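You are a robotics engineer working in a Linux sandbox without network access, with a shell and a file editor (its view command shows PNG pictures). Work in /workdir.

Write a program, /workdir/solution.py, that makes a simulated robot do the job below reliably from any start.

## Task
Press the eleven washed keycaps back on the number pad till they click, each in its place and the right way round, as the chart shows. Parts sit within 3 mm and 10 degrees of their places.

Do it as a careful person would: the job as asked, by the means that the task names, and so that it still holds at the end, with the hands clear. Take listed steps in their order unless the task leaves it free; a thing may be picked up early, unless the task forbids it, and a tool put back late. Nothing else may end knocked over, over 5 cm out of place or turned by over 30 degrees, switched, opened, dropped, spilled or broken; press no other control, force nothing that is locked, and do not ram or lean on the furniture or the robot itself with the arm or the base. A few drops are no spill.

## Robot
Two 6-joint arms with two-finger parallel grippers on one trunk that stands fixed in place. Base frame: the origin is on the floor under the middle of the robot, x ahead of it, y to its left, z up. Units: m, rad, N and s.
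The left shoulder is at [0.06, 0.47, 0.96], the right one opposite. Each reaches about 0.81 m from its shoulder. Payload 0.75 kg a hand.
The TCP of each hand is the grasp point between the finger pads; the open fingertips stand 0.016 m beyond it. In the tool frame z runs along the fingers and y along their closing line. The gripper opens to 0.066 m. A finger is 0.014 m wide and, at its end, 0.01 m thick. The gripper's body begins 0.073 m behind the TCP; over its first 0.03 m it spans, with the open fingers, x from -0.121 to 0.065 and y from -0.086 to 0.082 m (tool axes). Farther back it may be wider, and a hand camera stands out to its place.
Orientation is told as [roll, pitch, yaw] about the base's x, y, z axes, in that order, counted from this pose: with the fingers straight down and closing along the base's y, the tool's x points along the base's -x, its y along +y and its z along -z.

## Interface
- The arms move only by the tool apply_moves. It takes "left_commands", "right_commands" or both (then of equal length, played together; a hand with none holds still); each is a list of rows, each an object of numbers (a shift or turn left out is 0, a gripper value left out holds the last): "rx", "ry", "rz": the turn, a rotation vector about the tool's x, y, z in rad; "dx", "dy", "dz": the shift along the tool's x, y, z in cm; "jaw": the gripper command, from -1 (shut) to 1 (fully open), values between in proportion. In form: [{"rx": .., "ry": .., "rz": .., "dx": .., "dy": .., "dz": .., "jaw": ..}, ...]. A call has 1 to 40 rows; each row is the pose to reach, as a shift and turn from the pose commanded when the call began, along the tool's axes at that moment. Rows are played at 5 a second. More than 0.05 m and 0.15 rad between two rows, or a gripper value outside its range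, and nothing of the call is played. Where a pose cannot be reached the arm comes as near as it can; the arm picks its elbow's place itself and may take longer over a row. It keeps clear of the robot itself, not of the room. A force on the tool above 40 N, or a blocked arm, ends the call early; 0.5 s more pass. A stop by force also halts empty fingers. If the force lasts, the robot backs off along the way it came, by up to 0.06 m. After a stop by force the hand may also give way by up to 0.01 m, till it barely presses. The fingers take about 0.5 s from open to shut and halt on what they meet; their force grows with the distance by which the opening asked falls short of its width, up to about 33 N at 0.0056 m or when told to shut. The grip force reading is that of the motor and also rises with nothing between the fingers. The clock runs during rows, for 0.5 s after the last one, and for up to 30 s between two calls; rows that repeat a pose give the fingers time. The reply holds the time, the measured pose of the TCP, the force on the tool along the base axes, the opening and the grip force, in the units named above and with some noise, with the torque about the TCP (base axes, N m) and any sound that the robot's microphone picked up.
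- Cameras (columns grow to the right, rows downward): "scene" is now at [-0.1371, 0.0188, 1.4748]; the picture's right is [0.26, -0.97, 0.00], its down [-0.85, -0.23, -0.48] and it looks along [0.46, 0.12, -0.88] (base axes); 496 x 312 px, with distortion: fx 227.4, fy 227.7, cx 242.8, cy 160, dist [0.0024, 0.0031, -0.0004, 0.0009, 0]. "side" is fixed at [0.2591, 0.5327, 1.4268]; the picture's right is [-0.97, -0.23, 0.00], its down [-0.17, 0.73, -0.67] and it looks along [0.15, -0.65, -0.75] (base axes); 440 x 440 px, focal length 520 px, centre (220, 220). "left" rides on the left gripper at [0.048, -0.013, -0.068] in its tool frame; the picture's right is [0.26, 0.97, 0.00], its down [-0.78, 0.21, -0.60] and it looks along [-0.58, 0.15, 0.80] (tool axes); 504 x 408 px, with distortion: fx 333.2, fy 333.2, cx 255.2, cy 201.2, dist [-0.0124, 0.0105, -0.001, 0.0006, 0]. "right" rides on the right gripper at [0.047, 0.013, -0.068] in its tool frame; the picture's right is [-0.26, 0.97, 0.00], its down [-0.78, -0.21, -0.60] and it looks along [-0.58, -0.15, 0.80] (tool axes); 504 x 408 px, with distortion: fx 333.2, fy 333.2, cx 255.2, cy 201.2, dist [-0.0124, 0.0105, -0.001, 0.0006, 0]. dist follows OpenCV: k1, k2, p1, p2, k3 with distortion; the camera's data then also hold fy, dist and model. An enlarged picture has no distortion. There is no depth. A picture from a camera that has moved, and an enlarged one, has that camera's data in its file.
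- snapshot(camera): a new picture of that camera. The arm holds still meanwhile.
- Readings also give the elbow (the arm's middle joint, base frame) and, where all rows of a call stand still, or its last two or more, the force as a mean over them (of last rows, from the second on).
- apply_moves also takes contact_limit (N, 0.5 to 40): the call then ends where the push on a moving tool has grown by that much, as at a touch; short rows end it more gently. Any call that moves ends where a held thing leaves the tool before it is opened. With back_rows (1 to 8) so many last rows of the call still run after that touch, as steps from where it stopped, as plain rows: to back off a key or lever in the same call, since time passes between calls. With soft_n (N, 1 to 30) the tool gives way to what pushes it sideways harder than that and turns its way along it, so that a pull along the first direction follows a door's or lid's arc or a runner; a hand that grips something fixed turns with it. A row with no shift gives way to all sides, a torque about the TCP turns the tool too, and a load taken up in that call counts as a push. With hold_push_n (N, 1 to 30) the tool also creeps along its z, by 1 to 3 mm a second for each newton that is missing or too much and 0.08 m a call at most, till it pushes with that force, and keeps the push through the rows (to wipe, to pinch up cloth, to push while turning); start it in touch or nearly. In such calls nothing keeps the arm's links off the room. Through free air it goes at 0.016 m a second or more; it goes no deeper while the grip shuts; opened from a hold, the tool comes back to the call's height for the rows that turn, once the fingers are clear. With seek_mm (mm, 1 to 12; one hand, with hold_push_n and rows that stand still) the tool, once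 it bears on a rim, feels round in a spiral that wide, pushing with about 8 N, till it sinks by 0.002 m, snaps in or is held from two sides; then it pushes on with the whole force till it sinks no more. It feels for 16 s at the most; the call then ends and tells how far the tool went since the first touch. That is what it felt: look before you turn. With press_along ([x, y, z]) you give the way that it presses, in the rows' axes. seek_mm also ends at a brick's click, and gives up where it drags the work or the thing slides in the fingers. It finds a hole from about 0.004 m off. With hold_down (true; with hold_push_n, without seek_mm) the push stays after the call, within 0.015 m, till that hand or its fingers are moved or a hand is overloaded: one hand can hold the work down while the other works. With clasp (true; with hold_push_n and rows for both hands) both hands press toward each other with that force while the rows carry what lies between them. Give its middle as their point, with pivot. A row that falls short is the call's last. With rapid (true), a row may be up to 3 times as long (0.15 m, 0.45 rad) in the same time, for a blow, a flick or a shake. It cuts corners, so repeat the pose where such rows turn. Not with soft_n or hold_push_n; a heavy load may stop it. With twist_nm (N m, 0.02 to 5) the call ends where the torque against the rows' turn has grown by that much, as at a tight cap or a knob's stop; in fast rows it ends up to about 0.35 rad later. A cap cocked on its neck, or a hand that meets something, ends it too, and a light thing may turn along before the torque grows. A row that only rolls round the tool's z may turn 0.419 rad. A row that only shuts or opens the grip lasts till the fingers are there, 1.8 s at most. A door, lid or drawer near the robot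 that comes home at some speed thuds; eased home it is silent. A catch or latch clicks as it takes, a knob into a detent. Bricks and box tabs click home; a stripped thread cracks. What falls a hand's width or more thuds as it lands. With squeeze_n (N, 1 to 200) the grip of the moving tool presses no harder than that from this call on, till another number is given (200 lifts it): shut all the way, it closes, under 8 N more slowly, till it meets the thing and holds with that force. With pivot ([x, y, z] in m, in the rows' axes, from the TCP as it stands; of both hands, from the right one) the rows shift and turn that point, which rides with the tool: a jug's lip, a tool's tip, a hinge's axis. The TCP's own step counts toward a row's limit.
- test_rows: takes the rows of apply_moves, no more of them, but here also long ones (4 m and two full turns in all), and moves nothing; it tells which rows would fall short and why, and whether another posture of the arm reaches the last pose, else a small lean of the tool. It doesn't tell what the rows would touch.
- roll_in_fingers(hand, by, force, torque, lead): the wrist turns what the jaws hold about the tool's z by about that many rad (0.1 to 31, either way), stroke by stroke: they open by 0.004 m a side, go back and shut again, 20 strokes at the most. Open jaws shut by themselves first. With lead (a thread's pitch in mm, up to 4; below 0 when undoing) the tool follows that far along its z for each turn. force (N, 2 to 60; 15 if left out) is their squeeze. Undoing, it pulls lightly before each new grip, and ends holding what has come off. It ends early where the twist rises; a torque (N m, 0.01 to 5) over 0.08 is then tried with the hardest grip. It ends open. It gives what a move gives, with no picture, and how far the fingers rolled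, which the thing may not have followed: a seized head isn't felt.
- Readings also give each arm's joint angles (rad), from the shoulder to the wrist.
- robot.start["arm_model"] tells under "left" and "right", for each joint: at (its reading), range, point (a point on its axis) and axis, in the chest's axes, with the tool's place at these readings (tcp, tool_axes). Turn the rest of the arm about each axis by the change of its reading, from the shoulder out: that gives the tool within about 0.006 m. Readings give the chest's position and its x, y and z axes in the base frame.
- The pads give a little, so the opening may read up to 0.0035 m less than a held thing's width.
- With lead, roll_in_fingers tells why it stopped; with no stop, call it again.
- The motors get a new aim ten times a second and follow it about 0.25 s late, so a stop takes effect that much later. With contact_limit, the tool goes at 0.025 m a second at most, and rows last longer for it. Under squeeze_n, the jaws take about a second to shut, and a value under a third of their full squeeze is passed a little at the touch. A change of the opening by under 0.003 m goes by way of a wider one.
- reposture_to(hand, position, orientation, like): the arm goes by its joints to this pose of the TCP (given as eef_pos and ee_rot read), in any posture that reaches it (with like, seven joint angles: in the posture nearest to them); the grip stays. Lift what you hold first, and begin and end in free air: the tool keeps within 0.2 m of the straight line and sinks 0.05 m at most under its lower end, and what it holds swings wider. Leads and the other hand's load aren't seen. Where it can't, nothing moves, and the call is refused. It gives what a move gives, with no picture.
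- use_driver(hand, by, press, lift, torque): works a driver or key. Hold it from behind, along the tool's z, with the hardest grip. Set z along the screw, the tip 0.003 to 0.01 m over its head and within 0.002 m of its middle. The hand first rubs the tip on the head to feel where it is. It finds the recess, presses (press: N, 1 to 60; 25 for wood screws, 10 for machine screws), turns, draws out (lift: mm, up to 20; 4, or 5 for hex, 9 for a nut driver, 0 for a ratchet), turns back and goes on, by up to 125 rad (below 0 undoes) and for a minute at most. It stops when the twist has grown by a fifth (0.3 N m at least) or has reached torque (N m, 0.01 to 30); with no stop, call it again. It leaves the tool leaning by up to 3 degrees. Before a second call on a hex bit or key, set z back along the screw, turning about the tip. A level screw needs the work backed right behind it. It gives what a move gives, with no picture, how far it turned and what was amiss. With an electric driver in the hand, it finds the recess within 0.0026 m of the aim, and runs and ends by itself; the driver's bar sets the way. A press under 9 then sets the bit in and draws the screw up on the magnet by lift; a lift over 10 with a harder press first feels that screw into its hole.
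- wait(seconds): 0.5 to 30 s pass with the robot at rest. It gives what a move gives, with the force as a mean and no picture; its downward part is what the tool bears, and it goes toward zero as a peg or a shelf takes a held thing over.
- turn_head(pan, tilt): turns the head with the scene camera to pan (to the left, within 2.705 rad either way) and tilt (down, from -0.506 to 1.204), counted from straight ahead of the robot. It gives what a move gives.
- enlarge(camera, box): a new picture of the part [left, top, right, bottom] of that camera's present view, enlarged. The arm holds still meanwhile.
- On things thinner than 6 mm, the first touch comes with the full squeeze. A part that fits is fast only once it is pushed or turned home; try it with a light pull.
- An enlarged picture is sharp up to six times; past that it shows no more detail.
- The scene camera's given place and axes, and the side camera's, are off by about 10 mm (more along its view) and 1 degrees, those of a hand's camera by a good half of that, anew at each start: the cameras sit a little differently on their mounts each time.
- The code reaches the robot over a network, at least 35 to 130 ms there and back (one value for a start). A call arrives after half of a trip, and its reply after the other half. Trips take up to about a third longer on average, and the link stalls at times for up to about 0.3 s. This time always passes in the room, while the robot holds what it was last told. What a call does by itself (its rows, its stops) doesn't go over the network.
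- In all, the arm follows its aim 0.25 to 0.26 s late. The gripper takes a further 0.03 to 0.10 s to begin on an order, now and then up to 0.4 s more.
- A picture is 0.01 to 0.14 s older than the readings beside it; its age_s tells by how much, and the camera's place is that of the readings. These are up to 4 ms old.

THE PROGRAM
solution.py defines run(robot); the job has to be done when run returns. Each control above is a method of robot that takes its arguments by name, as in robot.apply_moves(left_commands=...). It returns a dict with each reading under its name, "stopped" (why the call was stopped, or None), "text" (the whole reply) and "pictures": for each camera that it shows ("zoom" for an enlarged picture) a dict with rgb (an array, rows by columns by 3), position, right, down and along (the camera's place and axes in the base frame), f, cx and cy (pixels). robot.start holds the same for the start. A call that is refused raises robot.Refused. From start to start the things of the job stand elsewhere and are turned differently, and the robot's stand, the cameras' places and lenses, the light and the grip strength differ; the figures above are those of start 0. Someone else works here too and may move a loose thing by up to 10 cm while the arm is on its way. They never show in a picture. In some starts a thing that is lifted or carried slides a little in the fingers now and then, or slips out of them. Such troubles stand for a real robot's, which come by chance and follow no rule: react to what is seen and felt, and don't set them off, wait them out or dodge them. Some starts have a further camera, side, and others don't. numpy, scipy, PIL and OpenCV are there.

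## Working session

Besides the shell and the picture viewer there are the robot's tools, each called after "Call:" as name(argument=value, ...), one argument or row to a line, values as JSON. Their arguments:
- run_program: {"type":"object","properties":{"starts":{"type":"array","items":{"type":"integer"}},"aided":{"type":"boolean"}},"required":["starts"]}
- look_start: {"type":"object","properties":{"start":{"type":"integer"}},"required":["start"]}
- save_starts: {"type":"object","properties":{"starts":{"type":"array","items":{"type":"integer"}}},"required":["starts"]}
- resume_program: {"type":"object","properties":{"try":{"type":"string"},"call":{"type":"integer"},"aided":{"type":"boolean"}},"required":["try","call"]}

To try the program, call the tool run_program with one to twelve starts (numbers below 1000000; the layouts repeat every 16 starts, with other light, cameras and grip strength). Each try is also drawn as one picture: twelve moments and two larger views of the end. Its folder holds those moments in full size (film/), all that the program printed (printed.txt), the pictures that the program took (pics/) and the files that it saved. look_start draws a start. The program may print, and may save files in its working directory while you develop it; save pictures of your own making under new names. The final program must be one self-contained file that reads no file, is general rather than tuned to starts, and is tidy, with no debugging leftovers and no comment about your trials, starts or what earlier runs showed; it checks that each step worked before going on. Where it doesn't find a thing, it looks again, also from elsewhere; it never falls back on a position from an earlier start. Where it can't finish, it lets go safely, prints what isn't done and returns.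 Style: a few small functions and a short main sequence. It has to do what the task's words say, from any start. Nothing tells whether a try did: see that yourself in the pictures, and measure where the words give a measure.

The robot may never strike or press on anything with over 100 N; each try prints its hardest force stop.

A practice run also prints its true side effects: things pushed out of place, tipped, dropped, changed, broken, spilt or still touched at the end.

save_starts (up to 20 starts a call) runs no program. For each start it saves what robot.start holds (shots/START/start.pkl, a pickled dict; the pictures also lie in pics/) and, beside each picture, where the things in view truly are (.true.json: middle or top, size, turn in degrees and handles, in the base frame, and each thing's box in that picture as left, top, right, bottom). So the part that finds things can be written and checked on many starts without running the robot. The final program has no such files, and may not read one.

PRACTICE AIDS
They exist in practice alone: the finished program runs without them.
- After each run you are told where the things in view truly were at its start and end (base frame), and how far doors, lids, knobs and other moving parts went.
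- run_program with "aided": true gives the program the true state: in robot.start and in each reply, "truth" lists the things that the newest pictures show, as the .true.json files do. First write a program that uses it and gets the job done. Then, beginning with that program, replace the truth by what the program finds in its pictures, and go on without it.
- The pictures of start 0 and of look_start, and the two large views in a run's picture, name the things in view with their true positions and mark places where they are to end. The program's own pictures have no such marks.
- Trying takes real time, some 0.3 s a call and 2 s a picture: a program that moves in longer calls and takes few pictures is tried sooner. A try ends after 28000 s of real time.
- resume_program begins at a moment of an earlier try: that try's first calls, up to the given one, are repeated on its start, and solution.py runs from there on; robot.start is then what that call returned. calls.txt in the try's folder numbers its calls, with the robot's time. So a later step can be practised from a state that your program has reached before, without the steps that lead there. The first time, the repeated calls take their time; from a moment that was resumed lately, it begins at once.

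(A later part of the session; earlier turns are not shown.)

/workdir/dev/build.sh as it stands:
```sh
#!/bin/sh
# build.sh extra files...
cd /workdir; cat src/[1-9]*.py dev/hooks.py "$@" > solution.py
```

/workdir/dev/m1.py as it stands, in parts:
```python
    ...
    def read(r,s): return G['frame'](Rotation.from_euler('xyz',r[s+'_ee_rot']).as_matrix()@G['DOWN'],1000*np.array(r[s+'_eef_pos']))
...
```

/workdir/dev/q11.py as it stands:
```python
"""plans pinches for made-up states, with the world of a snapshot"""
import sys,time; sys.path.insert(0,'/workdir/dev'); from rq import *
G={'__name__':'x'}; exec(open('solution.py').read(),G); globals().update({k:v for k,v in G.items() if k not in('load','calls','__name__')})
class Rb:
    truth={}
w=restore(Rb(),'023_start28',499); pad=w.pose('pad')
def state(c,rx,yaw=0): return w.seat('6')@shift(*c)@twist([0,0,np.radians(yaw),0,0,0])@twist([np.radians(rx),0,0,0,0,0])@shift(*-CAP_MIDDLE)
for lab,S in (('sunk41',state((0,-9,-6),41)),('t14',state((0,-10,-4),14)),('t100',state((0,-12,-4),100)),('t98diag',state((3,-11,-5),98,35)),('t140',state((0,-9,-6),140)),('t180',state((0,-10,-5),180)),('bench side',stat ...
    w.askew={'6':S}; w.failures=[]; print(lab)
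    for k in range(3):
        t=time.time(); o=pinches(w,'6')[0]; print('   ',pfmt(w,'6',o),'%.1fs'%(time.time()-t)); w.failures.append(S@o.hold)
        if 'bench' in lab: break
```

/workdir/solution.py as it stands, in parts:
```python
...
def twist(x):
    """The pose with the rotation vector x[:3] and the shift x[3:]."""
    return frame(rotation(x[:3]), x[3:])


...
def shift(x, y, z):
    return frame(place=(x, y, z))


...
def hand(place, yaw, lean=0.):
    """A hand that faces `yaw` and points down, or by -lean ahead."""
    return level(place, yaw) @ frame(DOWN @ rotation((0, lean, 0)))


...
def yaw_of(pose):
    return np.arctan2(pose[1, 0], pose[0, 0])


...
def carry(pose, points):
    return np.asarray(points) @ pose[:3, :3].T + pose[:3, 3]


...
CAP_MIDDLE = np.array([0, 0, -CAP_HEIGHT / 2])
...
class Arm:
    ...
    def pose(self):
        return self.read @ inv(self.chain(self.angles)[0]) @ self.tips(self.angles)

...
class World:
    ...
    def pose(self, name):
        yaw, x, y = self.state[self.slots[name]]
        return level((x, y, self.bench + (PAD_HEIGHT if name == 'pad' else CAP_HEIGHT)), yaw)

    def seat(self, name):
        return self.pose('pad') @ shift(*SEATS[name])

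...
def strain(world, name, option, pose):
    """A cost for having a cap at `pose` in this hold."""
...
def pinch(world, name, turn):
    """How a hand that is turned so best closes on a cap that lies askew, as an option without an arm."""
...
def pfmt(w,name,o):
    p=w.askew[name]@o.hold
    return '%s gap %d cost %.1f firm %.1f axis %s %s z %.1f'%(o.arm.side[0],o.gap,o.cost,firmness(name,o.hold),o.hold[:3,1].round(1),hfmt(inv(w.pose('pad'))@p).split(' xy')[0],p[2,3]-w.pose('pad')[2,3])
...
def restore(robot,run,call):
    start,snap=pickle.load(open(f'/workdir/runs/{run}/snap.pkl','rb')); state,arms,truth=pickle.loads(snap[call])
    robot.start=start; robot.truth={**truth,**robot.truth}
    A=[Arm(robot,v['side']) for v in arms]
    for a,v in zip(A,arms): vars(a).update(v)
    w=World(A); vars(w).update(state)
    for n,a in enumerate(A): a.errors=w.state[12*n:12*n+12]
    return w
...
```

```bash
cd /workdir && cat src/35_shapes.py src/40_arm.py; sh dev/build.sh dev/watch.py; time python3 dev/q11.py
```

```text
# ---------------------------------------------------------------- caps that lie askew

FACES = np.array([(0, 4, 6, 2), (1, 3, 7, 5), (0, 2, 3, 1), (4, 5, 7, 6), (0, 1, 5, 4), (2, 6, 7, 3)])
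CAP_MIDDLE = np.array([0, 0, -CAP_HEIGHT / 2])
SOCKET = 2.15
Shape = namedtuple('Shape', 'points tangents normals')


def unit(vectors):
    return vectors / norm(vectors, axis=-1, keepdims=True)


def face_normals(name):
    quads = cap_corners(name)[FACES]
    return unit(np.cross(quads[:, 1] - quads[:, 0], quads[:, 3] - quads[:, 0]))


@cache
def edges(name):
    """Points on a cap's edges and round its socket, each with its direction and the normals of two faces."""
    corners, normals = cap_corners(name), face_normals(name)
    socket = np.sign(corners) * (SOCKET, SOCKET, CAP_HEIGHT)
    lines = [(corners[a], corners[b], normals[np.isin(FACES, (a, b)).sum(1) == 2])
             for a, b in combinations(range(8), 2) if a ^ b in (1, 2, 4)]
    lines += [(socket[a], socket[b], normals[[1, 1]]) for a, b in zip(FACES[1], np.roll(FACES[1], 1))]
    rows = [(a + part * (b - a), unit(b - a), faces) for a, b, faces in lines
            for part in np.linspace(.15, .85, 2 + int(norm(b - a) / 3))]
    return Shape(*map(np.array, zip(*rows)))


@cache
def filling(name):
    """Points that fill a cap."""
    corners = cap_corners(name)
    return np.array([(corners[6] + part * (corners[7] - corners[6])) * (x, y, 1)
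                     for part in np.linspace(0, 1, 9) for x, y in product(np.linspace(-1, 1, 13), repeat=2)])


@cache
def blanks(name):
    """Points on the plain parts of a cap's faces, with their normals."""
    quads, normals = cap_corners(name)[FACES], face_normals(name)
    rows = [(np.array([(1 - u) * (1 - v), u * (1 - v), u * v, (1 - u) * v]) @ quads[face], 0, normals[[face, face]])
            for face in range(1, 6) for u, v in product(np.linspace(.2, .8, 5), repeat=2)
            if face > 1 or max(abs(u - .5), abs(v - .5)) > .25]
    return Shape(*map(np.array, zip(*rows)))


def facing(shape, toward):
    """Which points of a shape can be seen from these directions: edges even at a glance, faces only fairly square."""
    return np.einsum('mfi,...i->...mf', shape.normals, toward).max(-1) > (.15 if shape.tangents.any() else .4)


def edge_terms(view, pose, name, soft):
    """Compares a cap's edges with the picture, as legend_terms does."""
    shape, eye = edges(name), inv(pose)[:3, 3]
    front = facing(shape, unit(eye - CAP_MIDDLE))
    seen = front & view.flat(view.gray, pose, shape.points[None])[1][0]
    if seen.sum() <= .6 * front.sum():
        return None
    points = shape.points[seen]
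    across = unit(np.cross(shape.tangents[seen], eye - points))
    offsets = np.linspace(-1, 1, 31) * (.4 + 2.2 * soft)
    strip = points[:, None] + across[:, None] * offsets[:, None]
    profile = sum(view.flat(view.tone, pose, strip + along * shape.tangents[seen, None])[0] for along in (-.7, 0, .7))
    step = offsets[1] - offsets[0]
    rise = norm(np.gradient(cv2.GaussianBlur(profile / 3, (0, 1), (.1 + .15 * soft) / step), step, axis=1), axis=2)
    rise[:, 1:-1] *= (rise[:, 1:-1] >= rise[:, 2:]) & (rise[:, 1:-1] >= rise[:, :-2])
    support = (rise ** 2 / (rise ** 2 + .12 ** 2) * np.exp(-1.5 * (offsets / offsets[-1]) ** 2))[:, 1:-1]
    residual, support = offsets[1:-1][support.argmax(1)], support.max(1)
    gain = support / (.3 + soft / 2)
    return np.c_[np.cross(points, across), across] * gain[:, None], residual * gain, support.mean()


def roughness(view, pose, name):
    """Which part of a cap's plain faces shows an edge or is dark in the picture."""
    shape = blanks(name)
    points = shape.points[facing(shape, unit(inv(pose)[:3, 3] - CAP_MIDDLE))]
    if not len(points):
        return 0
    steps = np.vstack([np.eye(3), -np.eye(3)]) @ pose[:3, :3] * .6
    around, clear = view.flat(view.tone, pose, points[:, None] + steps)
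    change = norm(np.ptp(around, axis=1), axis=1)
    return np.mean(change ** 2 / (change ** 2 + .2 ** 2) * clear.all(1))


def dullness(view, pose, name):
    """By how much a cap fails to stand out as light in the picture."""
    shades = view.flat(view.gray, pose, .7 * (edges(name).points[None] - CAP_MIDDLE) + CAP_MIDDLE)[0]
    return np.clip(1.5 - np.percentile(shades, 80) / np.median(view.gray[::4, ::4]), 0, .5)


def top_in_sight(pose):
    return unit(inv(pose)[:3, 3])[2] > .35


def fit_shape(view, name, guess, doubt, start):
    """Refines the pose of a cap that may lie any way up: (likeness, pose). A legend counts for more than edges."""
    def marks(pose, soft):
        return {'edges': edge_terms(view, pose, name, soft),
                'legend': top_in_sight(start) and legend_terms(view, pose, name, np.zeros(3), soft)}

    pose, _, seen = fit_pose(marks, guess, doubt, start)
    if top_in_sight(pose):
        return 6 * (seen.get('legend', 0) - .87) + seen.get('edges', 0) / 2, pose
    likeness = seen.get('edges', 0) - roughness(view, pose, name) - .4 * dullness(view, pose, name)
    middle, beside = (view.flat(view.gray, pose, grid((x, 0, -CAP_HEIGHT), 1.4, 4))[0].mean() for x in (0, 5.5))
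    return likeness - (unit(inv(pose)[:3, 3])[2] < -.3 and middle > .8 * beside), pose


def search_legend(view, pose, reach, name, count):
    """Looks for a legend at any tilt around the middle of a frame; gives that many poses."""
    ray = unit(inv(pose)[:3, 3])
    square = pose @ frame(rotation(np.cross((0, 0, 1), ray)), 5 * ray)
    planes = [square @ twist([tilt * np.cos(way), tilt * np.sin(way), 0, 0, 0, 0])
              for tilt, ways in ((0, 1), (.5, 6), (.8, 10), (1.05, 14)) for way in np.linspace(0, 2 * np.pi, ways, False)]
    found = [(score, pose) for plane in planes
             for score, _, pose in search_caps(view, plane, 1.3 * reach, [name], ALL_ROUND, 20, .6, True)[:2]]
    return [pose for _, pose in sorted(found, key=lambda trial: -trial[0])[:count]]


@cache
def postures(name):
    """Turns that cover all the ways in which a cap may lie."""
    step, pitches = (7.5, [*range(-30, 31, 10), 80]) if name == '0' else (15, range(-30, 31, 15))
    angles = list(product(np.arange(0, 360, step), pitches, np.linspace(0, 180, 12)))
    return Rotation.from_euler('ZYX', angles, degrees=True).as_matrix()


def search_shapes(view, pose, reach, name, count):
    """Looks for a cap's edges around the middle of a level frame; gives that many poses."""
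    rim, ray = round(1.3 * norm(cap_corners(name)[1])) + 5, unit(inv(pose)[:3, 3])
    size = 2 * (reach + rim) + 1
    patch, clear = view.flat(view.tone, pose, grid(np.zeros(3), size / 2, 3 * size))
    down, along = np.gradient(blur(patch, 1), 1 / 3, axis=(0, 1))
    whole = (down ** 2 + along ** 2).sum(2) + .12 ** 2
    maps = [(((down * np.cos(way) - along * np.sin(way)) ** 2).sum(2) / whole) ** 3 for way in np.arange(8) * np.pi / 8]
    maps = [blur(cv2.dilate(blur(np.float32(image), 1) * clear, disc(3)), 1.5) for image in maps]
    maps = np.array([shrunk(image, size) for image in maps + [.12 ** 2 / whole - 1]])
    windows = sliding_window_view(maps, (2 * reach + 1,) * 2, (1, 2)).reshape(-1, (2 * reach + 1) ** 2)
    turns = postures(name)[(ray @ postures(name))[:, 2] < .45]
    project = np.c_[np.eye(2), -ray[:2] / ray[2]] @ turns
    scores = 0
    for shape in (edges(name), blanks(name)):
        x, y = (project @ (shape.points - CAP_MIDDLE).T).round().clip(-rim, rim).astype(int).transpose(1, 0, 2) + rim
        kind = 8
        if shape.tangents.any():
            u, v = (project @ shape.tangents.T).transpose(1, 0, 2)
            kind = np.round(np.arctan2(v, u) * 8 / np.pi).astype(int) % 8
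        seen, cell = facing(shape, ray @ turns), (kind * (2 * rim + 1) + y) * (2 * rim + 1) + x
        weights = np.float32(seen / (seen.sum(1, keepdims=True) + 8))[seen]
        scores += csr_matrix((weights, (seen.nonzero()[0], cell[seen])), (len(turns), len(windows))) @ windows
    found = []
    for _ in range(count):
        _, turn, place = peak(scores)
        y, x = np.array(divmod(place, 2 * reach + 1)) - reach
        found.append(pose @ frame(turns[turn], (x, y, 0)) @ shift(*-CAP_MIDDLE))
        near = norm(np.indices((2 * reach + 1,) * 2).reshape(2, -1).T - reach - (y, x), axis=1) < 5
        scores[np.ix_(np.einsum('tij,ij->t', turns, turns[turn]) > 2.8, near)] = -1
    return found


def mirrored(name, pose):
    """The other pose in which the face that is most in sight looks the same."""
    face = (face_normals(name) @ inv(pose)[:3, 3]).argmax()
    middle = cap_corners(name)[FACES[face]].mean(0)
    outer, inner = (np.eye(3) - 2 * np.outer(way, way) for way in (unit(carry(pose, middle)), face_normals(name)[face]))
    return frame(outer @ pose[:3, :3] @ inner, carry(pose, middle)) @ shift(*-middle)


def fit_askew(view, name, middle, reach, favour, starts):
    """The likeliest way for a cap to lie near the middle of a level frame: (likeness + favour(pose), pose)."""
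    def fit(start):
        ray = carry(start, CAP_MIDDLE)
        guess = shift(*ray * (middle[:3, 3] @ middle[:3, 2] / (ray @ middle[:3, 2]) - 1)) @ start
        likeness, pose = fit_shape(view, name, guess, spread(12, 4), start)
        return likeness + favour(pose), pose

    poses = starts + search_shapes(view, middle, reach, name, 24) + search_legend(view, middle, reach, name, 12)
    for count, mirrors in ((10, 0), (4, 4), (4, 0), (0, 0)):
        fits = sorted(map(fit, poses), key=lambda trial: -trial[0])
        poses = [pose for _, pose in fits[:count]] + [mirrored(name, pose) for _, pose in fits[:mirrors]]
    return fits[0]


def search_blobs(view, pose, reach):
    """Looks in the plane of `pose` for spots of a cap's size that stand out from the ground: points, best first."""
    points = grid(np.zeros(3), reach + 20, reach + 20)
    patch, clear = view.flat(blur(view.tone, view.focal / norm(pose[:3, 3])), pose, points)
    patch = np.uint8(patch * 45)
    odd = blur(norm(patch - np.float32(cv2.medianBlur(patch, 23)), axis=2) / 45 * clear, 2)[10:-10, 10:-10]
    found = []
    while odd.max() > .15:
        _, row, column = peak(odd)
        found.append(points[row + 10, column + 10])
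        cv2.circle(odd, (int(column), int(row)), 12, 0, -1)
    return found

# ---------------------------------------------------------------- arms

JOINTS = [0, 1, 3, 4, 5, 6]
NEARLY_STRAIGHT, EMPTY = .3, 6.
FINGERTIPS = shift(2.7, 0, 16)
# How far a joint's command must lead its angle to turn it down or up (rad), and its stiffness (N mm/rad).
LEADS = np.array([[-5.5, 5.5], [-35, -7], [-15, -3.5], [-3, 3], [-2.5, 2.5], [-7, 7]]) / 1000
STIFFNESS = np.array([43, 265, 227, 10, 37, 10]) * 1000.


class Setback(Exception):
    """A step did not work out."""


class Missing(Setback):
    """A thing was looked for everywhere in vain."""


class Arm:
    """One arm with its hand camera. Poses are those of the fingertips as they truly stand."""

    def __init__(self, robot, side):
        self.robot, self.side = robot, side
        start, model = robot.start, robot.start['arm_model'][side]
        chest = frame(np.array(start['chest axes']).T, 1000 * np.array(start['chest position']))
        axes = np.array(model['axis'])[JOINTS] @ chest[:3, :3].T
        self.axes = axes / norm(axes, axis=1)[:, None]
        self.points = carry(chest, 1000 * np.array(model['point'])[JOINTS])
        self.rest, self.limits = np.array(model['at'])[JOINTS], np.array(model['range'])[JOINTS]
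        self.rest_pose = chest @ frame(Rotation.from_matrix(np.array(model['tool_axes']).T).as_matrix(),
                                       1000 * np.array(model['tcp']))
        self.outward, self.clicks = np.sign(self.points[0, 1]), 0
        self.take(start)
        self.in_camera = inv(camera_pose(start['pictures'][side])) @ self.read @ FINGERTIPS
        self.errors = np.zeros(12)
        self.trim, self.unsure = np.zeros(6), 1.
        self.command = self.led(self.angles, 0)
        self.holding, self.held, self.direct = None, None, False

    def take(self, reply):
        """Notes the readings of a reply."""
        turn = Rotation.from_euler('xyz', reply[self.side + '_ee_rot']).as_matrix() @ DOWN
        self.read = frame(turn, 1000 * np.array(reply[self.side + '_eef_pos']))
        self.angles = self.solve(self.read)
        self.width = 1000 * reply[self.side + '_width']
        self.touching = reply[self.side + '_ft_force'][2] > 4
        self.clicks += bool(re.search('^heard.*(snap|click)', reply['text'], re.MULTILINE))
        self.stopped = reply['stopped']

    def call(self, control, **arguments):
        try:
            self.take(control(**arguments))
        except self.robot.Refused as refusal:
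            raise Setback(refusal) from refusal

    def chain(self, angles):
        """The TCP's pose at these joint angles, and each joint's twist about the base's origin."""
        pose, twists = np.eye(4), []
        for axis, point, angle in zip(self.axes, self.points, angles - self.rest):
            twists.append(np.r_[pose[:3, :3] @ axis, pose[:3, :3] @ point + pose[:3, 3]])
            turn = rotation(axis * angle)
            pose = pose @ frame(turn, point - turn @ point)
        twists = np.array(twists)
        return pose @ self.rest_pose, np.c_[twists[:, :3], np.cross(twists[:, 3:], twists[:, :3])].T

    def solve(self, goal):
        """The joint angles, elbow up, that put the TCP at `goal`; the arm is straight if that is too far."""
        axes, motion = self.axes, goal @ inv(self.rest_pose)
        shoulder, elbow, wrist = self.points[[1, 2, 4]]
        upper, fore, out = elbow - shoulder, wrist - elbow, carry(motion, wrist) - shoulder
        bend = np.arccos(min(1, (out @ out - upper @ upper - fore @ fore) / (2 * norm(upper) * norm(fore))))
        bend -= angle_about(axes[2], upper, fore)
        swing = angle_about(axes[0], upper + fore, out)
        dip = angle_about(axes[1], upper + rotation(axes[2] * bend) @ fore, out @ rotation(axes[0] * swing))
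        left = (rotation(axes[0] * swing) @ rotation(axes[1] * (dip + bend))).T @ motion[:3, :3]
        roll = angle_about(axes[3], axes[5], left @ axes[5])
        left = rotation(-axes[3] * roll) @ left
        pitch = angle_about(axes[4], axes[5], left @ axes[5])
        spin = angle_about(axes[5], axes[4], rotation(-axes[4] * pitch) @ left @ axes[4])
        return wrapped(self.rest + (swing, dip, bend, roll, pitch, spin))

    def tips(self, angles):
        """Where the fingertips stand at these joint readings."""
        return self.chain(angles + self.errors[:6])[0] @ FINGERTIPS @ twist(self.errors[6:])

    @property
    def pose(self):
        return self.read @ inv(self.chain(self.angles)[0]) @ self.tips(self.angles)

    @property
    def camera(self):
        return self.pose @ inv(self.in_camera)

    def posture(self, pose):
        """The joint readings that put the fingertips at `pose`, or None if it is out of reach."""
        angles = self.solve(pose @ inv(FINGERTIPS @ twist(self.errors[6:]))) - self.errors[:6]
        inside = (angles > self.limits[:, 0] + .04).all() and (angles < self.limits[:, 1] - .04).all()
        return angles if inside and min(angles[2], angles[4]) > NEARLY_STRAIGHT else None

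    def play(self, commands, width=None, **options):
        """Commands a list of joint angles, one a row, and raises if the arm is stopped."""
        steps, last = [], self.command
        for angles in commands:
            change = untwist(inv(self.chain(last)[0]) @ self.chain(angles)[0])
            count = int(max(norm(change[:3]) / .14, norm(change[3:]) / 42)) + 1
            steps += [last + (angles - last) * part / count for part in range(1, count + 1)]
            last = angles
        for first in range(0, len(steps), 20):
            base, rows = inv(self.chain(self.command)[0]), []
            for angles in steps[first:first + 20]:
                row = untwist(base @ self.chain(angles)[0]) * (1, 1, 1, .1, .1, .1)
                rows.append(dict(zip(('rx', 'ry', 'rz', 'dx', 'dy', 'dz'), row.round(6).tolist())))
                if width is not None:
                    rows[-1]['jaw'] = float(np.clip(2 * width / OPEN - 1, -1, 1))
            self.call(self.robot.apply_moves, **{self.side + '_commands': rows}, **options)
            self.command = self.angles if self.stopped else angles
            if self.stopped or self.holding and self.width < EMPTY:
                raise Setback(self.stopped or 'the fingers are empty')

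    def reset(self, angles):
        """Commands a posture outright, where rows would count from a command that is not known."""
        pose = self.chain(self.led(angles, 0))[0]
        self.call(self.robot.reposture_to, hand=self.side, position=(pose[:3, 3] / 1000).tolist(),
                  orientation=Rotation.from_matrix(pose[:3, :3] @ DOWN).as_euler('xyz').tolist(),
                  like=np.insert(angles, 2, 0).tolist())
        self.command = self.led(angles, 0)

    def led(self, angles, way):
        """The command that brings the joints to `angles` when they turn that way, or holds them there."""
        return angles + self.trim + LEADS.mean(1) + np.ptp(LEADS, axis=1) / 2 * np.clip(way / 5e-4, -1, 1)

    def line(self, start, goal, pace):
        """Postures that take the TCP straight from one posture to another, `pace` mm a row."""
        here, there = self.chain(start)[0], self.chain(goal)[0]
        turn = max(norm(untwist(inv(here) @ there)[:3]), *np.abs(goal - start))
        count = int(max(norm(there[:3, 3] - here[:3, 3]) / pace, turn / .12)) + 1
        path = []
        for part in np.arange(1, count) / count:
            angles = start + part * (goal - start)
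            pose = frame(self.chain(angles)[0][:3, :3], here[:3, 3] + part * (there - here)[:3, 3])
            straight = self.solve(pose)
            path.append(straight if straight[2] > NEARLY_STRAIGHT and abs(straight[5] - angles[5]) < 1 else angles)
        return path + [goal]

    def follow(self, postures, pace=25, width=None):
        """Goes through postures on straight lines, and ends in the middle of the joints' slack, where they don't creep."""
        commands, last = [], self.angles
        for posture in postures:
            for n, angles in enumerate(self.line(last, posture, pace)):
                commands += [self.led(last, angles - last)] * (n == 0) + [self.led(angles, angles - last)]
                last = angles
        self.play(commands + commands[-1:] * 2 + [self.led(last, 0)], width)

    def reach(self, pose):
        angles = self.posture(pose)
        if angles is None:
            raise Setback('out of reach')
        return angles

    def move(self, *poses, pace=25, width=None):
        """Goes to within a few mm of each pose in turn."""
        self.follow([self.reach(pose) for pose in poses], pace, width)

    def jacobian(self, angles):
        """How the fingertips move with each joint."""
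        pose, twists = self.chain(angles + self.errors[:6])
        return twists[3:] + np.cross(twists[:3].T, (pose @ FINGERTIPS)[:3, 3]).T

    def run_up(self, angles, drop):
        """A turn of every joint that, in sum, lowers the fingertips by `drop`."""
        way = np.array([3, 0, 10, 0, 0, 10]) / 1000 * min(1, drop / 4)
        jacobian = self.jacobian(angles)
        way[[1, 3, 4]] = np.linalg.solve(jacobian[:, [1, 3, 4]], (0, 0, -drop) - jacobian @ way)
        return way

    def lower_to(self, pose, width=None):
        """Comes down onto a pose, always with the same run-up, so that friction takes the same toll."""
        angles = self.reach(pose)
        self.unsure += min(1, 3 * np.abs(angles - self.angles).max()) + .05
        self.follow([angles - self.run_up(angles, 5), angles], width=width)
        if not self.touching:
            self.unsure /= 1 + self.unsure
            self.trim = (self.trim + self.unsure * (angles - self.angles).clip(-.008, .008)).clip(-.014, .014)

    def settle(self, pose, across, upright, width=None):
        """Lowers the fingertips onto a pose until the readings show them that near to it, or they touch something."""
        for slack in np.linspace(1, 1.6, 9):
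            self.lower_to(pose, width)
            miss = (pose - self.pose)[:3, 3]
            if norm(miss[:2]) < across * slack and abs(miss[2]) < upright * slack:
                return True
            if self.touching:
                break
        return False

    def push(self, pose, force):
        """Bears down with about that many newtons on what stands at `pose`."""
        angles = self.reach(pose)
        self.play([self.led(angles, self.run_up(angles, 5)) - self.jacobian(angles)[2] * force / STIFFNESS] * 2)

    def grip(self, width, squeeze=200):
        self.play([self.command], width, squeeze_n=squeeze)

    def look(self, points=None, zoom=6):
        """A picture of these points of the room, or of all that the camera sees."""
        whole = self.robot.start['pictures'][self.side]
        size = np.array(whole['rgb'].shape[1::-1])
        box = np.r_[0, 0, size]
        if points is not None:
            seen = carry(inv(self.camera), points)
            pixels = ((whole['cx'], whole['cy']) + whole['f'] * seen[:, :2] / np.maximum(seen[:, 2:], 1)).clip(0, size)
            half = size / 2 * np.clip((np.ptp(pixels, axis=0) / size).max(), 1 / zoom, 1)
            middle = np.clip((pixels.min(0) + pixels.max(0)) / 2, half, size - half)
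            box = np.r_[middle - half, middle + half]
        view = View(self.robot.enlarge(camera=self.side, box=[round(edge) for edge in box])['pictures']['zoom'])
        for side in (1, -1):
            view.hide(self.in_camera, finger_corners(self.width - .8, side, 55) + (0, 0, .4))
        return view

sunk41
    r gap 9 cost 17.8 firm 2.9 axis [-1.  0.  0.] yaw 90 lean -23 roll 0 z 0.8 3.0s
    r gap 9 cost 20.0 firm 2.9 axis [ 1. -0.  0.] yaw -90 lean 23 roll -0 z 0.8 2.9s
    r gap 9 cost 23.8 firm 2.9 axis [-1.  0.  0.] yaw 90 lean -23 roll 0 z 0.8 3.0s
t14
    r gap 9 cost 32.6 firm 1.3 axis [-0.  -0.9  0.4] yaw 176 lean -23 roll 10 z -1.3 2.4s
    r gap 9 cost 34.9 firm 1.3 axis [-0.   0.9 -0.4] yaw -4 lean 23 roll -10 z -1.3 2.3s
    r gap 9 cost 37.5 firm 1.3 axis [-0.  -0.9  0.4] yaw 172 lean -39 roll 10 z 0.2 2.3s
t100
    r gap 9 cost 20.2 firm 3.0 axis [1. 0. 0.] yaw -90 lean 16 roll -0 z 2.4 2.3s
    r gap 9 cost 24.2 firm 3.0 axis [1. 0. 0.] yaw -90 lean 16 roll -0 z 2.4 2.4s
    r gap 9 cost 24.9 firm 3.9 axis [-0.   0.3  0.9] yaw 172 lean -39 roll 10 z 0.4 2.5s
t98diag
    r gap 9 cost 26.1 firm 2.0 axis [ 1.   0.2 -0. ] yaw -52 lean 16 roll 10 z 0.4 2.5s
    r gap 9 cost 30.1 firm 2.0 axis [ 1.   0.2 -0. ] yaw -52 lean 16 roll 10 z 0.4 2.4s
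    r gap 9 cost 33.9 firm 2.0 axis [-1.  -0.2  0. ] yaw 128 lean -16 roll -10 z 0.4 2.5s
t140
    r gap 9 cost 19.6 firm 5.0 axis [1. 0. 0.] yaw -90 lean 23 roll 0 z 0.3 3.1s
    r gap 9 cost 21.7 firm 5.0 axis [-1. -0. -0.] yaw 90 lean -23 roll -0 z 0.3 3.0s
    r gap 9 cost 25.6 firm 5.0 axis [1. 0. 0.] yaw -90 lean 23 roll 0 z 0.3 3.1s
t180
    l gap 9 cost 26.0 firm 3.0 axis [-1.  0.  0.] yaw 90 lean -40 roll -0 z 0.6 2.5s
    l gap 9 cost 30.0 firm 3.0 axis [-1.  0.  0.] yaw 90 lean -40 roll -0 z 0.6 2.4s
    r gap 9 cost 30.0 firm 2.0 axis [-0.  1.  0.] yaw -180 lean -40 roll -0 z 1.3 2.4s
bench side
    r gap 9 cost 10.0 firm 8.0 axis [1. 0. 0.] yaw -90 lean 23 roll -0 z -24.3 0.6s
bench flip
    r gap 9 cost 16.0 firm 8.0 axis [1. 0. 0.] yaw -90 lean 23 roll 0 z -24.1 0.6s
real	0m48.662s
user	0m48.815s
sys	0m0.036s
```

```bash
cd /workdir && cat > dev/q12.py <<'EOF'
import sys,time; sys.path.insert(0,'/workdir/dev'); from rq import *
G={'__name__':'x'}; exec(open('solution.py').read(),G); globals().update({k:v for k,v in G.items() if k not in('load','calls','__name__')})
class Rb:
    truth={}
w=restore(Rb(),'023_start28',499); pad=w.pose('pad')
print(w.seated,w.known,np.degrees(yaw_of(pad)),pad[:3,3])
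def state(c,rx,yaw=0): return w.seat('6')@shift(*c)@twist([0,0,np.radians(yaw),0,0,0])@twist([np.radians(rx),0,0,0,0,0])@shift(*-CAP_MIDDLE)
for lab,S in (('sunk41',state((0,-9,-6),41)),('t14',state((0,-10,-4),14)),('t100',state((0,-12,-4),100))):
    w.askew={'6':S}; w.failures=[]; print(lab)
    for yaw in (0,90):
      for lean in (0,-16,-23):
        turn=pad[:3,:3]@hand((0,0,0),np.radians(yaw),np.radians(lean))[:3,:3]
        o=pinch(w,'6',turn)._replace(arm=w.arms[1]); print('  ',pfmt(w,'6',o),'strain',[round(strain(w,'6',o._replace(arm=a),S),1) for a in w.arms], carry(inv(w.seat('6')),(S@o.hold)[:3,3]))
EOF
python3 dev/q12.py
```

```text
{'.', '5', '0', '4'} {'2', '9', '8', '7', 'pad', '3', '1'} -99.84202488925412 [494.5    0.89 769.52]
sunk41
   r gap 9 cost 60.0 firm 0.0 axis [-0.   0.8 -0.7] yaw 0 lean 0 roll -0 z 0.4 strain [inf, inf] [ 0.   -8.26  0.36]
   r gap 9 cost 50.5 firm 0.2 axis [-0.   0.8 -0.7] yaw 0 lean -16 roll -0 z 1.0 strain [inf, inf] [-3.17 -8.26  1.01]
   r gap 9 cost 50.5 firm 0.2 axis [-0.   0.8 -0.7] yaw 0 lean -23 roll -0 z 0.5 strain [np.float64(1.9), inf] [-4.   -8.26  0.48]
   r gap 9 cost 20.4 firm 2.0 axis [-1.  0. -0.] yaw 90 lean 0 roll 0 z 0.4 strain [inf, inf] [  0.   -11.26   0.36]
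   r gap 9 cost 16.7 firm 2.9 axis [-1.  0. -0.] yaw 90 lean -16 roll 0 z 0.8 strain [inf, np.float64(1.5)] [ 0.   -3.79  0.79]
   r gap 9 cost 16.7 firm 2.9 axis [-1.  0. -0.] yaw 90 lean -23 roll 0 z 0.8 strain [np.float64(0.8), np.float64(0.5)] [ 0.   -4.36  0.8 ]
t14
   r gap 9 cost 60.0 firm 0.0 axis [-0.   1.  -0.2] yaw 0 lean 0 roll 0 z 0.5 strain [inf, inf] [ 0.   -9.05  0.51]
   r gap 9 cost 60.2 firm 0.0 axis [-0.   1.  -0.2] yaw 0 lean -16 roll 0 z 2.0 strain [inf, inf] [-2.76 -9.05  1.98]
   r gap 9 cost 60.2 firm 0.0 axis [-0.   1.  -0.2] yaw 0 lean -23 roll 0 z 0.8 strain [np.float64(1.8), inf] [-3.12 -9.05  0.82]
   r gap 9 cost 20.2 firm 2.0 axis [-1.  0. -0.] yaw 90 lean -0 roll 0 z 0.5 strain [inf, inf] [ 0.   -9.05  0.51]
   r gap 9 cost 60.0 firm 0.0 axis [-1.  0. -0.] yaw 90 lean -16 roll 0 z 2.6 strain [inf, np.float64(1.0)] [  0.   -12.11   2.64]
   r gap 9 cost 60.1 firm 0.0 axis [-1.  0. -0.] yaw 90 lean -23 roll 0 z 3.3 strain [np.float64(0.4), np.float64(0.4)] [  0.   -14.09   3.33]
t100
   r gap 9 cost 43.4 firm 0.4 axis [-0.  -0.2 -1. ] yaw 0 lean 0 roll 0 z 1.0 strain [inf, inf] [  0.   -11.83   0.96]
   r gap 9 cost 24.9 firm 1.5 axis [-0.  -0.2 -1. ] yaw 0 lean -16 roll 0 z 0.7 strain [inf, inf] [ -4.19 -11.83   0.74]
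   r gap 9 cost 23.7 firm 1.6 axis [-0.  -0.2 -1. ] yaw 0 lean -23 roll 0 z 0.9 strain [np.float64(1.3), inf] [ -4.91 -11.83   0.89]
   r gap 9 cost 12.0 firm 4.0 axis [-1. -0. -0.] yaw 90 lean -0 roll -0 z 1.0 strain [inf, inf] [  0.   -11.83   0.96]
   r gap 9 cost 16.0 firm 3.0 axis [-1. -0. -0.] yaw 90 lean -16 roll -0 z 2.4 strain [inf, np.float64(1.2)] [ 0.   -7.48  2.39]
   r gap 9 cost 21.0 firm 2.0 axis [-1. -0. -0.] yaw 90 lean -23 roll -0 z 3.3 strain [np.float64(0.5), np.float64(0.4)] [ 0.   -8.35  3.31]
```

```bash
cd /workdir && ls runs | tail -30; ls -la runs/026*/ | head -40; cat dev/rq.py; cat dev/x13.py
```

```text
016_start7
016_start8
017_start7
017_start8
018_start2
019_start12
019_start4
020_start12
020_start4
021_start1
021_start10
021_start6
021_start7
022_start11
022_start13
022_start14
022_start3
022_start5
023_start21
023_start25
023_start27
023_start28
024_start101
024_start102
024_start103
024_start104
025_start28
026_start103
026_start104
026_start28
runs/026_start103/:
total 95228
drwxr-xr-x  4 agent agent     4096 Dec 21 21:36 .
drwxr-xr-x 49 agent agent     4096 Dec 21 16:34 ..
-rw-r--r--  1 agent agent  1438798 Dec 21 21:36 askew.pkl
-rw-r--r--  1 agent agent     8229 Jan  1  1970 calls.txt
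drwxr-xr-x  2 agent agent     4096 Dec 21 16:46 film
-rw-r--r--  1 agent agent  1369909 Jan  1  1970 film.png
-rw-r--r--  1 agent agent 94554304 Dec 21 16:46 log.pkl
-rw-r--r--  1 agent agent     4591 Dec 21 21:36 loud.txt
drwxr-xr-x  2 agent agent    12288 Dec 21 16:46 pics
-rw-r--r--  1 agent agent      901 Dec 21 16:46 printed.txt
-rw-r--r--  1 agent agent    92356 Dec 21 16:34 solution.py

runs/026_start104/:
total 1620
drwxr-xr-x  3 agent agent    4096 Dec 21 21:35 .
drwxr-xr-x 49 agent agent    4096 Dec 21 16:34 ..
-rw-r--r--  1 agent agent  173615 Jan  1  1970 calls.txt
drwxr-xr-x  2 agent agent    4096 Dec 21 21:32 film
-rw-r--r--  1 agent agent 1371234 Jan  1  1970 film.png
-rw-r--r--  1 agent agent    1983 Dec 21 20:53 printed.txt
-rw-r--r--  1 agent agent   92356 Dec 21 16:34 solution.py

runs/026_start28/:
total 88808
drwxr-xr-x  4 agent agent     4096 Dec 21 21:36 .
drwxr-xr-x 49 agent agent     4096 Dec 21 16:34 ..
-rw-r--r--  1 agent agent  1102789 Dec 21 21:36 askew.pkl
-rw-r--r--  1 agent agent     7859 Jan  1  1970 calls.txt
drwxr-xr-x  2 agent agent     4096 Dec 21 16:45 film
-rw-r--r--  1 agent agent  1388427 Jan  1  1970 film.png
-rw-r--r--  1 agent agent 88303392 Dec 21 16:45 log.pkl
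-rw-r--r--  1 agent agent     4812 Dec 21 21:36 loud.txt
drwxr-xr-x  2 agent agent    12288 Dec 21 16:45 pics
-rw-r--r--  1 agent agent     1139 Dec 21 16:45 printed.txt
-rw-r--r--  1 agent agent    92356 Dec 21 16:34 solution.py
"""Replays a logged run from a snapshot with its own code: G=load(run,call) gives its globals, with G['W'] restored."""
import pickle,sys,numpy as np,cv2
sys.path.insert(0,'/workdir/dev'); from mont import mont
class End(BaseException): pass
class Fake:
    class Refused(Exception): pass
    def __init__(s,start,log,i): s.start=start; s.all=log; s.i=i
    def __getattr__(s,name):
        def call(**k):
            if s.i>=len(s.all): raise End
            n,k0,r=s.all[s.i]
            if n!=name: print('diverged at',s.i,n,name); raise End
            s.i+=1; return r
        return call
LOGS={}
def load(run,call,code=None):
    G={'__name__':'x'}; exec(open(code or f'/workdir/runs/{run}/solution.py').read(),G)
    if run not in LOGS: LOGS[run]=pickle.load(open(f'/workdir/runs/{run}/log.pkl','rb'))
    start,log=LOGS[run]
    R=G['R']=G['Spy'](Fake(start,log,call)); R.log=list(log[:call]); R.resumed=True
    G['restore'](R,run,call); return G
def calls(run): return sorted(pickle.load(open(f'/workdir/runs/{run}/snap.pkl','rb'))[1])
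# experiments on a sunk cap
import os
def truly(name):
    t=R.truth[NAMES[name]]; return carry(inv(R.true('pad')@shift(*SEATS[name])),np.array(t['centre'])*1e3),t['tilt']
def sunk(name):
    c,t=truly(name); return 33<t<52 and abs(c[0])<3 and -12<c[1]<-6
def remake(w,name):
    for _ in range(30):
        arm=next((a for a in w.arms if a.holding),None)
        if arm and arm.direct:
            def drop(w):
                arm.direct=False; travel(w,arm,over_seat(w,arm,w.pose('pad'),16),42); pad=aim(w,arm)
                arm.settle(over_seat(w,arm,pad@shift(0,-6,0),1),1.2,1.8); w.lose(name,w.seat(name)); let_go(arm); look_at_pad(w,arm); say('dropped',tr(name))
            attempt(w,drop); continue
        if name in w.askew and sunk(name): return True
        if name in w.seated: w.lose(name,w.seat(name)); w.askew[name]=w.seat(name)@shift(0,0,1.5)
        attempt(w,advance,name)
def trial(w,name,way,roll,lean,depth,gap,squeeze):
    pad=w.pose('pad'); best=[]
    for arm in w.arms:
      for flip in (1,-1):
        axis=pad[:3,:3]@np.array(way)*flip
        for sl in ((1,-1) if lean else (1,)):
            turn=hand((0,0,0),np.arctan2(-axis[0],axis[1]))[:3,:3]@rotation((-np.radians(roll)*flip,0,0))@rotation((0,np.radians(lean)*sl,0))
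            p=frame(turn,carry(w.askew[name],CAP_MIDDLE)); best.append((strain(w,name,Option(0,arm,inv(w.askew[name])@shift(0,0,15)@p),w.askew[name])+norm((arm.pose-p)[:3,3])/300,len(best),arm,turn,flip))
    cost,_,arm,turn,flip=min(best)
    def goal():
        body=carry(w.askew[name],filling(name)); low,high=(body@turn).min(0),(body@turn).max(0)
        c=turn@((low+high)/2); ridge=body[body[:,2]>body[:,2].max()-1].mean(0)
        if way[0]: c=c+(ridge-c)@pad[:3,1]*pad[:3,1]
        c=c+turn[:,2]*((w.pose('pad')[2,3]+depth-c[2])/turn[2,2]); width=high[1]-low[1]
        return frame(turn,c)@shift(TIP*np.sign(round(turn[2,0],2)),0,0),width+gap
    pose,width=goal(); make_room(w,arm); travel(w,arm,above(pose,42),width=width+10)
    for rise in (20,8):
        if not see_askew_again(w,arm,name,w.askew[name]): raise Setback('lost')
        pose,width=goal(); arm.lower_to(above(pose,rise),width)
    before=tr(name); ok=arm.settle(pose,1.5,.7); at=(inv(pad)@arm.pose)[:3,3]-(inv(pad)@pose)[:3,3]
    global SQUEEZE; SQUEEZE=squeeze; close_on_cap(arm); SQUEEZE=2.; wd=arm.width; at2=(inv(pad)@arm.pose)[:3,3]-(inv(pad)@pose)[:3,3]
    arm.look(rectangle(w.askew[name],(20,20))); closed=tr(name); held=False; cap=w.askew[name]
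    try:
        arm.holding=name; w.lose(name,cap); p=arm.pose; arm.move(shift(0,0,16)@p,pace=8); arm.move(shift(0,0,40)@p); arm.look(); held=True; up=tr(name)+' w %.1f'%arm.width
        arm.settle(shift(0,0,2)@p,2,2); let_go(arm)
    except Setback as s: up=str(s)[-40:-20]; draw_back(w,arm); arm.holding=None
    say('TRIAL',way,'roll',roll,'lean',lean,'depth',depth,'gap',gap,'sq',squeeze,arm.side[0],'cost %.0f'%cost,'at',at.round(1),at2.round(1),'w %.1f'%wd,closed,'HELD '+up if held else 'no')
def main(robot):
    global R; R=robot; R.resumed=True
    w=World([Arm(robot,side) for side in ('left','right')]); attempt(w,survey); fit_cap_on(w,'5'); name='6'
    rng=np.random.default_rng(int(abs(R.start['left_eef_pos'][1])*1e5))
    for i in rng.permutation(len(VARIANTS)):
        if not remake(w,name): break
        attempt(w,trial,name,*VARIANTS[i]); w.failures.clear()
Y=(0,1,0); X=(1,0,0)
VARIANTS=[(Y,0,16,-6.8,6,2),(Y,-15,16,-7,6,2),(Y,15,16,-5,6,2),(Y,0,16,-8.5,6,2),(Y,-25,16,-8,6,2),(X,0,23,-1,8,2),(X,0,23,-1,8,8),(X,0,0,-1,8,2)]
```

```bash
cd /workdir && cat runs/026_start103/loud.txt runs/026_start28/loud.txt | cut -c1-200; ls runs/*/snap.pkl
```

```text
   8 #5 pad [364.92 -68.67 774.09]
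  32 #20 left fingers [ -0.56 -16.89  92.53] errors [ 2.35  0.99 -1.13 -4.68 -1.32  0.19] bench 739.3
  66 #38 right fingers [-1.58 -9.85 94.24] errors [ 1.14  0.01  0.04 -1.92 -1.62 -1.54] bench 739.9
 120 #61 surveyed, missing []
 120 #61 == 5 right cost 0.0 yaw 0 lean 0 roll  at [265. -14.] 
 137 #71   held yaw 0 lean 0 roll -0 xy [-0.2 -0.1] low -8.8 w 16.5 n2
 154 #84   let go yaw 0 lean -0 roll -1 xy [-0.1 -0.2] low -8.9 from xyz [-0.8 -0.6  5.2] rot [-0. -0. -0.] elbow 1.35 n5
 159 #89   lies xyz [0.2 0.3 1.3] rot [0. 1. 0.] T[ 1 -1 -5] t0
 165 #93 click 5
 165 #93 == 6 right cost 0.0 yaw 0 lean 0 roll  at [ 322. -249.] 
 182 #102   held yaw -0 lean -0 roll -1 xy [ 0.5 -0.2] low -8.0 w 16.0 n3
 196 #108   let go yaw -0 lean -0 roll -9 xy [ 0.5 -0.1] low -9.4 from xyz [ 0.1 -5.2  6.6] rot [ 0. -0. -0.] elbow 1.35 n2
 199 #111 dropped T[ -1 -10  -4] t14
 205 #115   lies False T[ -1 -10  -4] t14
 210 #119   found 6 askew [ 0 -9 -4] t14 T[ -1 -10  -4] t14
 210 #119   pinch r cost 5.4 grip 5.2 axis [1. 0. 0.] yaw -87 lean 0 roll -0 z 0.6
 236 #132   lifted w 14.3 T[  0 -11  13] t13
advance('6',): stopped in row 11 (right hand): the held thing left the tool; the commanded pose is now the measured one
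 241 #135   ^ T[  0 -11  -2] t102
 245 #138   lies False T[  0 -11  -2] t102
 262 #151   found 6 askew [  0 -10  -1] t102 T[  0 -11  -2] t102
 262 #151   pinch r cost 8.1 grip 2.8 axis [ 1.   0.2 -0.1] yaw 12 lean 23 roll 0 z -1.5
 278 #162   lifted w 18.0 T[ -2 -10  16] t103
 278 #162   put down at tilt 39
 294 #168   let go yaw -55 lean -79 roll -4 xy [-0.3 -0. ] low -16.0 from xyz [ 80.5  10.7 -12.8] rot [ 40.   3. -12.] elbow 1.06 n10
 304 #173   found 6 upright T[ 83  18 -23] t0
 304 #173 == 6 right cost 0.0 yaw 0 lean 0 roll  at [ 390. -177.] 
 322 #184   held yaw -0 lean 0 roll -0 xy [-0.4 -0.1] low -7.3 w 15.8 n4
 330 #189   let go yaw -0 lean -0 roll -11 xy [-0.2 -0.1] low -9.0 from xyz [ 1.  -5.6  6.7] rot [-0. -0. -0.] elbow 1.33 n2
 333 #192 dropped T[ -1 -10  -4] t13
 339 #196   lies False T[ -1 -10  -4] t13
 344 #200   found 6 askew [-1 -9 -4] t14 T[ -1 -10  -4] t13
 344 #200   pinch r cost 5.0 grip 3.9 axis [-0. -1.  0.] yaw -177 lean 0 roll -11 z -1.2
advance('6',): stopped in row 4 (right hand): the held thing left the tool; the commanded pose is now the measured one
 367 #213   ^ T[ -1 -10  -4] t14
 370 #216   lies False T[ -1 -10  -4] t14
 375 #220   found 6 askew [-1 -9 -3] t15 T[ -1 -10  -4] t14
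 375 #220   pinch r cost 4.8 grip 4.5 axis [-1. -0. -0.] yaw 94 lean -0 roll 0 z 0.6
advance('6',): stopped in row 4 (right hand): the held thing left the tool; the commanded pose is now the measured one
 395 #233   ^ T[  0 -10  -4] t14
 398 #236   lies False T[  0 -10  -4] t14
 403 #240   found 6 askew [ 0 -9 -4] t15 T[  0 -10  -4] t14
 403 #240   pinch r cost 5.7 grip 2.8 axis [ 0.   1.  -0.3] yaw 6 lean 0 roll 0 z -5.9
 424 #251   lifted w 16.4 T[-2 -7 13] t10
advance('6',): stopped in row 16 (right hand): the held thing left the tool; the commanded pose is now the measured one
 430 #254   ^ T[ 54   5 -21] t100
 477 #280   found 6 askew [ 55   6 -21] t99 T[ 54   5 -21] t100
 477 #280   pinch r cost 7.6 grip 2.7 axis [ 1.  0. -0.] yaw -27 lean 16 roll 0 z -24.8
 498 #292   lifted w 16.7 T[52  6 -1] t101
 498 #292   put down at tilt 43
 517 #298   let go yaw -86 lean -83 roll -0 xy [ 0.3 -3.1] low -10.7 from xyz [ 80.5   7.7 -14.1] rot [43.  2.  2.] elbow 1.10 n18
 527 #303   found 6 upright T[ 80  16 -23] t0
 527 #303 == 6 right cost 0.8 yaw 0 lean -16 rol at [ 389. -174.] 
 542 #312   held yaw -0 lean -16 roll -0 xy [ 5.8 -0.2] low -8.0 w 15.6 n2
 547 #316   let go yaw 0 lean -16 roll 0 xy [ 5.8 -0.2] low -8.0 from xyz [ 0.5 -6.2  8.2] rot [-0. -0. -0.] elbow 1.21 n1
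 551 #319 dropped T[ -3 -10  -4] t21
 557 #323   lies False T[ -3 -10  -4] t21
 563 #327   found 6 askew [-3 -8 -3] t21 T[ -3 -10  -4] t21
 563 #327   pinch r cost 5.1 grip 2.9 axis [ 0.1 -1.   0.2] yaw 178 lean -16 roll 0 z -4.2
 584 #340   lifted w 16.4 T[-4 -8 15] t18
 594 #343   let go yaw 177 lean -36 roll 8 xy [-1.5  2. ] low -11.4 from xyz [ 79.6   7.8 -13.8] rot [  2. -11. -88.] elbow 2.07 n6
 596 #345 == 6 right cost 0.8 yaw 0 lean -16 rol at [ 380. -176.] 
 616 #356   held yaw -0 lean -16 roll -0 xy [ 6.3 -0.3] low -9.3 w 16.4 n3
 633 #363   let go yaw 0 lean -16 roll 0 xy [ 6.4 -0.2] low -9.4 from xyz [ 0.1 -6.9  7.1] rot [-0.  0. -0.] elbow 1.22 n2
 636 #366 dropped T[  0 -10  -4] t14
 643 #370   lies False T[  0 -10  -4] t14
 648 #374   found 6 askew [ 0 -9 -4] t14 T[  0 -10  -4] t14
   8 #5 pad [486.43  -8.13 770.4 ]
  32 #20 left fingers [ -4.27 -13.03  94.54] errors [ 1.91  0.39  0.34 -4.33  0.28  0.55] bench 736.1
  64 #37 right fingers [ -5.93 -11.36  94.48] errors [ 0.03  0.05  0.08  0.64  1.23 -3.71] bench 737.2
 105 #58 surveyed, missing []
 105 #58 == 5 right cost 2.9 yaw 90 lean -30 ro at [396. -19.] 
 119 #67   held yaw 91 lean -30 roll -0 xy [0.1 5.9] low -8.1 w 15.5 n3
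 135 #79   let go yaw 91 lean -30 roll -0 xy [0.1 6. ] low -7.9 from xyz [ 0.7 -0.2  5.8] rot [-0. -0. -0.] elbow 0.67 n4
 140 #84   lies xyz [-0.   0.4  0.9] rot [ 0. -0.  0.] T[ 0 -1 -5] t0
 148 #89 click 5
 148 #89 == 6 right cost 2.7 yaw -180 lean -16  at [ 450. -187.] 
advance('6',): it is not where it was
 156 #92   ^ T[ 155 -108  -23] t0
 168 #101   found 6 upright T[ 155 -108  -23] t0
 168 #101 == 6 right cost 0.0 yaw 90 lean 0 roll at [ 355. -152.] RELAY
 186 #112   held yaw 90 lean 0 roll 1 xy [-0.1  1. ] low -8.5 w 16.5 n7
 192 #114   let go yaw 90 lean 0 roll 1 xy [-0.1  1. ] low -8.5 from xyz [118.3 -37.7 -16.9] rot [ 0. -1.  9.] elbow 1.36 n1
 195 #116 == 6 right cost 1.1 yaw -180 lean -23  at [ 433. -130.] 
 208 #125   held yaw -179 lean -23 roll -0 xy [-6.9  0.1] low -7.3 w 15.5 n2
 222 #133   let go yaw -179 lean -23 roll 0 xy [-7.   0.1] low -7.3 from xyz [ 1.  -5.9  6.4] rot [ 0. -0. -0.] elbow 1.00 n5
 224 #136 dropped T[ 2 -8 -4] t15
 227 #139   lies False T[ 2 -8 -4] t15
 233 #143   found 6 askew [ 1 -7 -4] t17 T[ 2 -8 -4] t15
 233 #143   pinch r cost 7.0 grip 3.1 axis [-0.  -1.   0.3] yaw 177 lean -16 roll -0 z -4.2
 253 #154   lifted w 16.2 T[ 4 -8  9] t11
 253 #154   put down at tilt 22
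 260 #156   let go yaw 176 lean -16 roll 15 xy [1.2 1.6] low -13.4 from xyz [ 84.7 -11.3 -12.2] rot [  1. -24. -78.] elbow 1.10 n4
 266 #160   found 6 upright T[ 92 -14 -23] t0
 266 #160 == 6 right cost 1.6 yaw 0 lean 16 roll at [ 460. -106.] 
 286 #172   held yaw 0 lean 16 roll 1 xy [-6.  0.] low -8.1 w 16.4 n5
 300 #178   let go yaw -0 lean 16 roll 0 xy [-5.9 -0.1] low -7.9 from xyz [ 0.4 -5.1  6.3] rot [ 0. -0.  0.] elbow 0.84 n1
 303 #181 dropped T[ 2 -9 -4] t15
 310 #185   lies False T[ 2 -9 -4] t15
 316 #189   found 6 askew [ 1 -7 -4] t17 T[ 2 -9 -4] t15
 316 #189   pinch r cost 6.0 grip 4.7 axis [-1. -0. -0.] yaw 90 lean -30 roll 0 z 0.6
 335 #201   lifted w 14.3 T[  3 -10   9] t14
 340 #203   let go yaw 91 lean -15 roll 0 xy [1.2 3.7] low -3.8 from xyz [ 86.  -11.5 -16.6] rot [ 1. -0.  9.] elbow 1.35 n5
 343 #205 == 6 right cost 1.1 yaw -180 lean -23  at [ 463. -100.] 
 356 #214   held yaw 179 lean -23 roll 0 xy [-6.2  0.2] low -7.8 w 15.9 n2
 362 #218   let go yaw 179 lean -23 roll 0 xy [-6.3  0.2] low -7.9 from xyz [ 0.3 -5.4  6.4] rot [ 0. -0.  0.] elbow 1.02 n1
 365 #221 dropped T[ 0 -9 -4] t16
 368 #224   lies False T[ 0 -9 -4] t16
 374 #228   found 6 askew [ 1 -7 -4] t17 T[ 0 -9 -4] t16
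 374 #228   pinch r cost 7.2 grip 3.1 axis [ 0.   1.  -0.3] yaw -4 lean 16 roll -0 z -4.2
 395 #240   lifted w 16.1 T[ 1 -8  9] t16
 395 #240   put down at tilt 22
advance('6',): stopped in row 6 (right hand): the held thing left the tool; the commanded pose is now the measured one
 399 #243   ^ T[ -1 -11  -5] t104
 406 #247   lies False T[ -1 -11  -5] t104
 410 #251   found 6 askew [-1 -9 -4] t105 T[ -1 -11  -5] t104
 410 #251   pinch l cost 12.7 grip 3.5 axis [ 0.8  0.6 -0.2] yaw -164 lean 23 roll 0 z -1.5
advance('6',): stopped in row 4 (left hand): the held thing left the tool; the commanded pose is now the measured one
 438 #267   ^ T[  3 -11  -5] t98
 444 #271   lies False T[  3 -11  -5] t98
 449 #275   found 6 askew [  3 -10  -4] t98 T[  3 -11  -5] t98
 449 #275   pinch l cost 12.3 grip 3.2 axis [-0.6  0.8  0.1] yaw 13 lean -30 roll 0 z -2.4
advance('6',): stopped in row 5 (left hand): the held thing left the tool; the commanded pose is now the measured one
 471 #289   ^ T[  4 -10  -5] t99
 474 #292   lies False T[  4 -10  -5] t99
 479 #296   found 6 askew [  3 -10  -4] t99 T[  4 -10  -5] t99
 479 #296   pinch l cost 14.4 grip 3.3 axis [-0.7  0.7 -0.1] yaw -9 lean -40 roll -0 z -2.0
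advance('6',): stopped in row 1 (left hand): the held thing left the tool; the commanded pose is now the measured one
 503 #310   ^ T[  4 -10  -4] t89
 503 #310   pinch l cost 14.9 grip 5.6 axis [ 0.  0. -1.] yaw -85 lean 23 roll 11 z 2.4
advance('6',): stopped in row 4 (left hand): the held thing left the tool; the commanded pose is now the measured one
 521 #323   ^ T[ 4 -9 -4] t87
 527 #327   lies False T[ 4 -9 -4] t87
 533 #331   found 6 askew [ 4 -9 -4] t87 T[ 4 -9 -4] t87
 533 #331   pinch r cost 11.0 grip 4.4 axis [ 0.3 -1.   0. ] yaw 178 lean 0 roll -17 z 1.7
advance('6',): the fingers are empty
 572 #350   ^ T[  4 -11  -5] t94
 575 #353   lies False T[  4 -11  -5] t94
 579 #357   found 6 askew [ 2 -9 -6] t93 T[  4 -11  -5] t94
runs/023_start21/snap.pkl
runs/023_start25/snap.pkl
runs/023_start27/snap.pkl
runs/023_start28/snap.pkl
```

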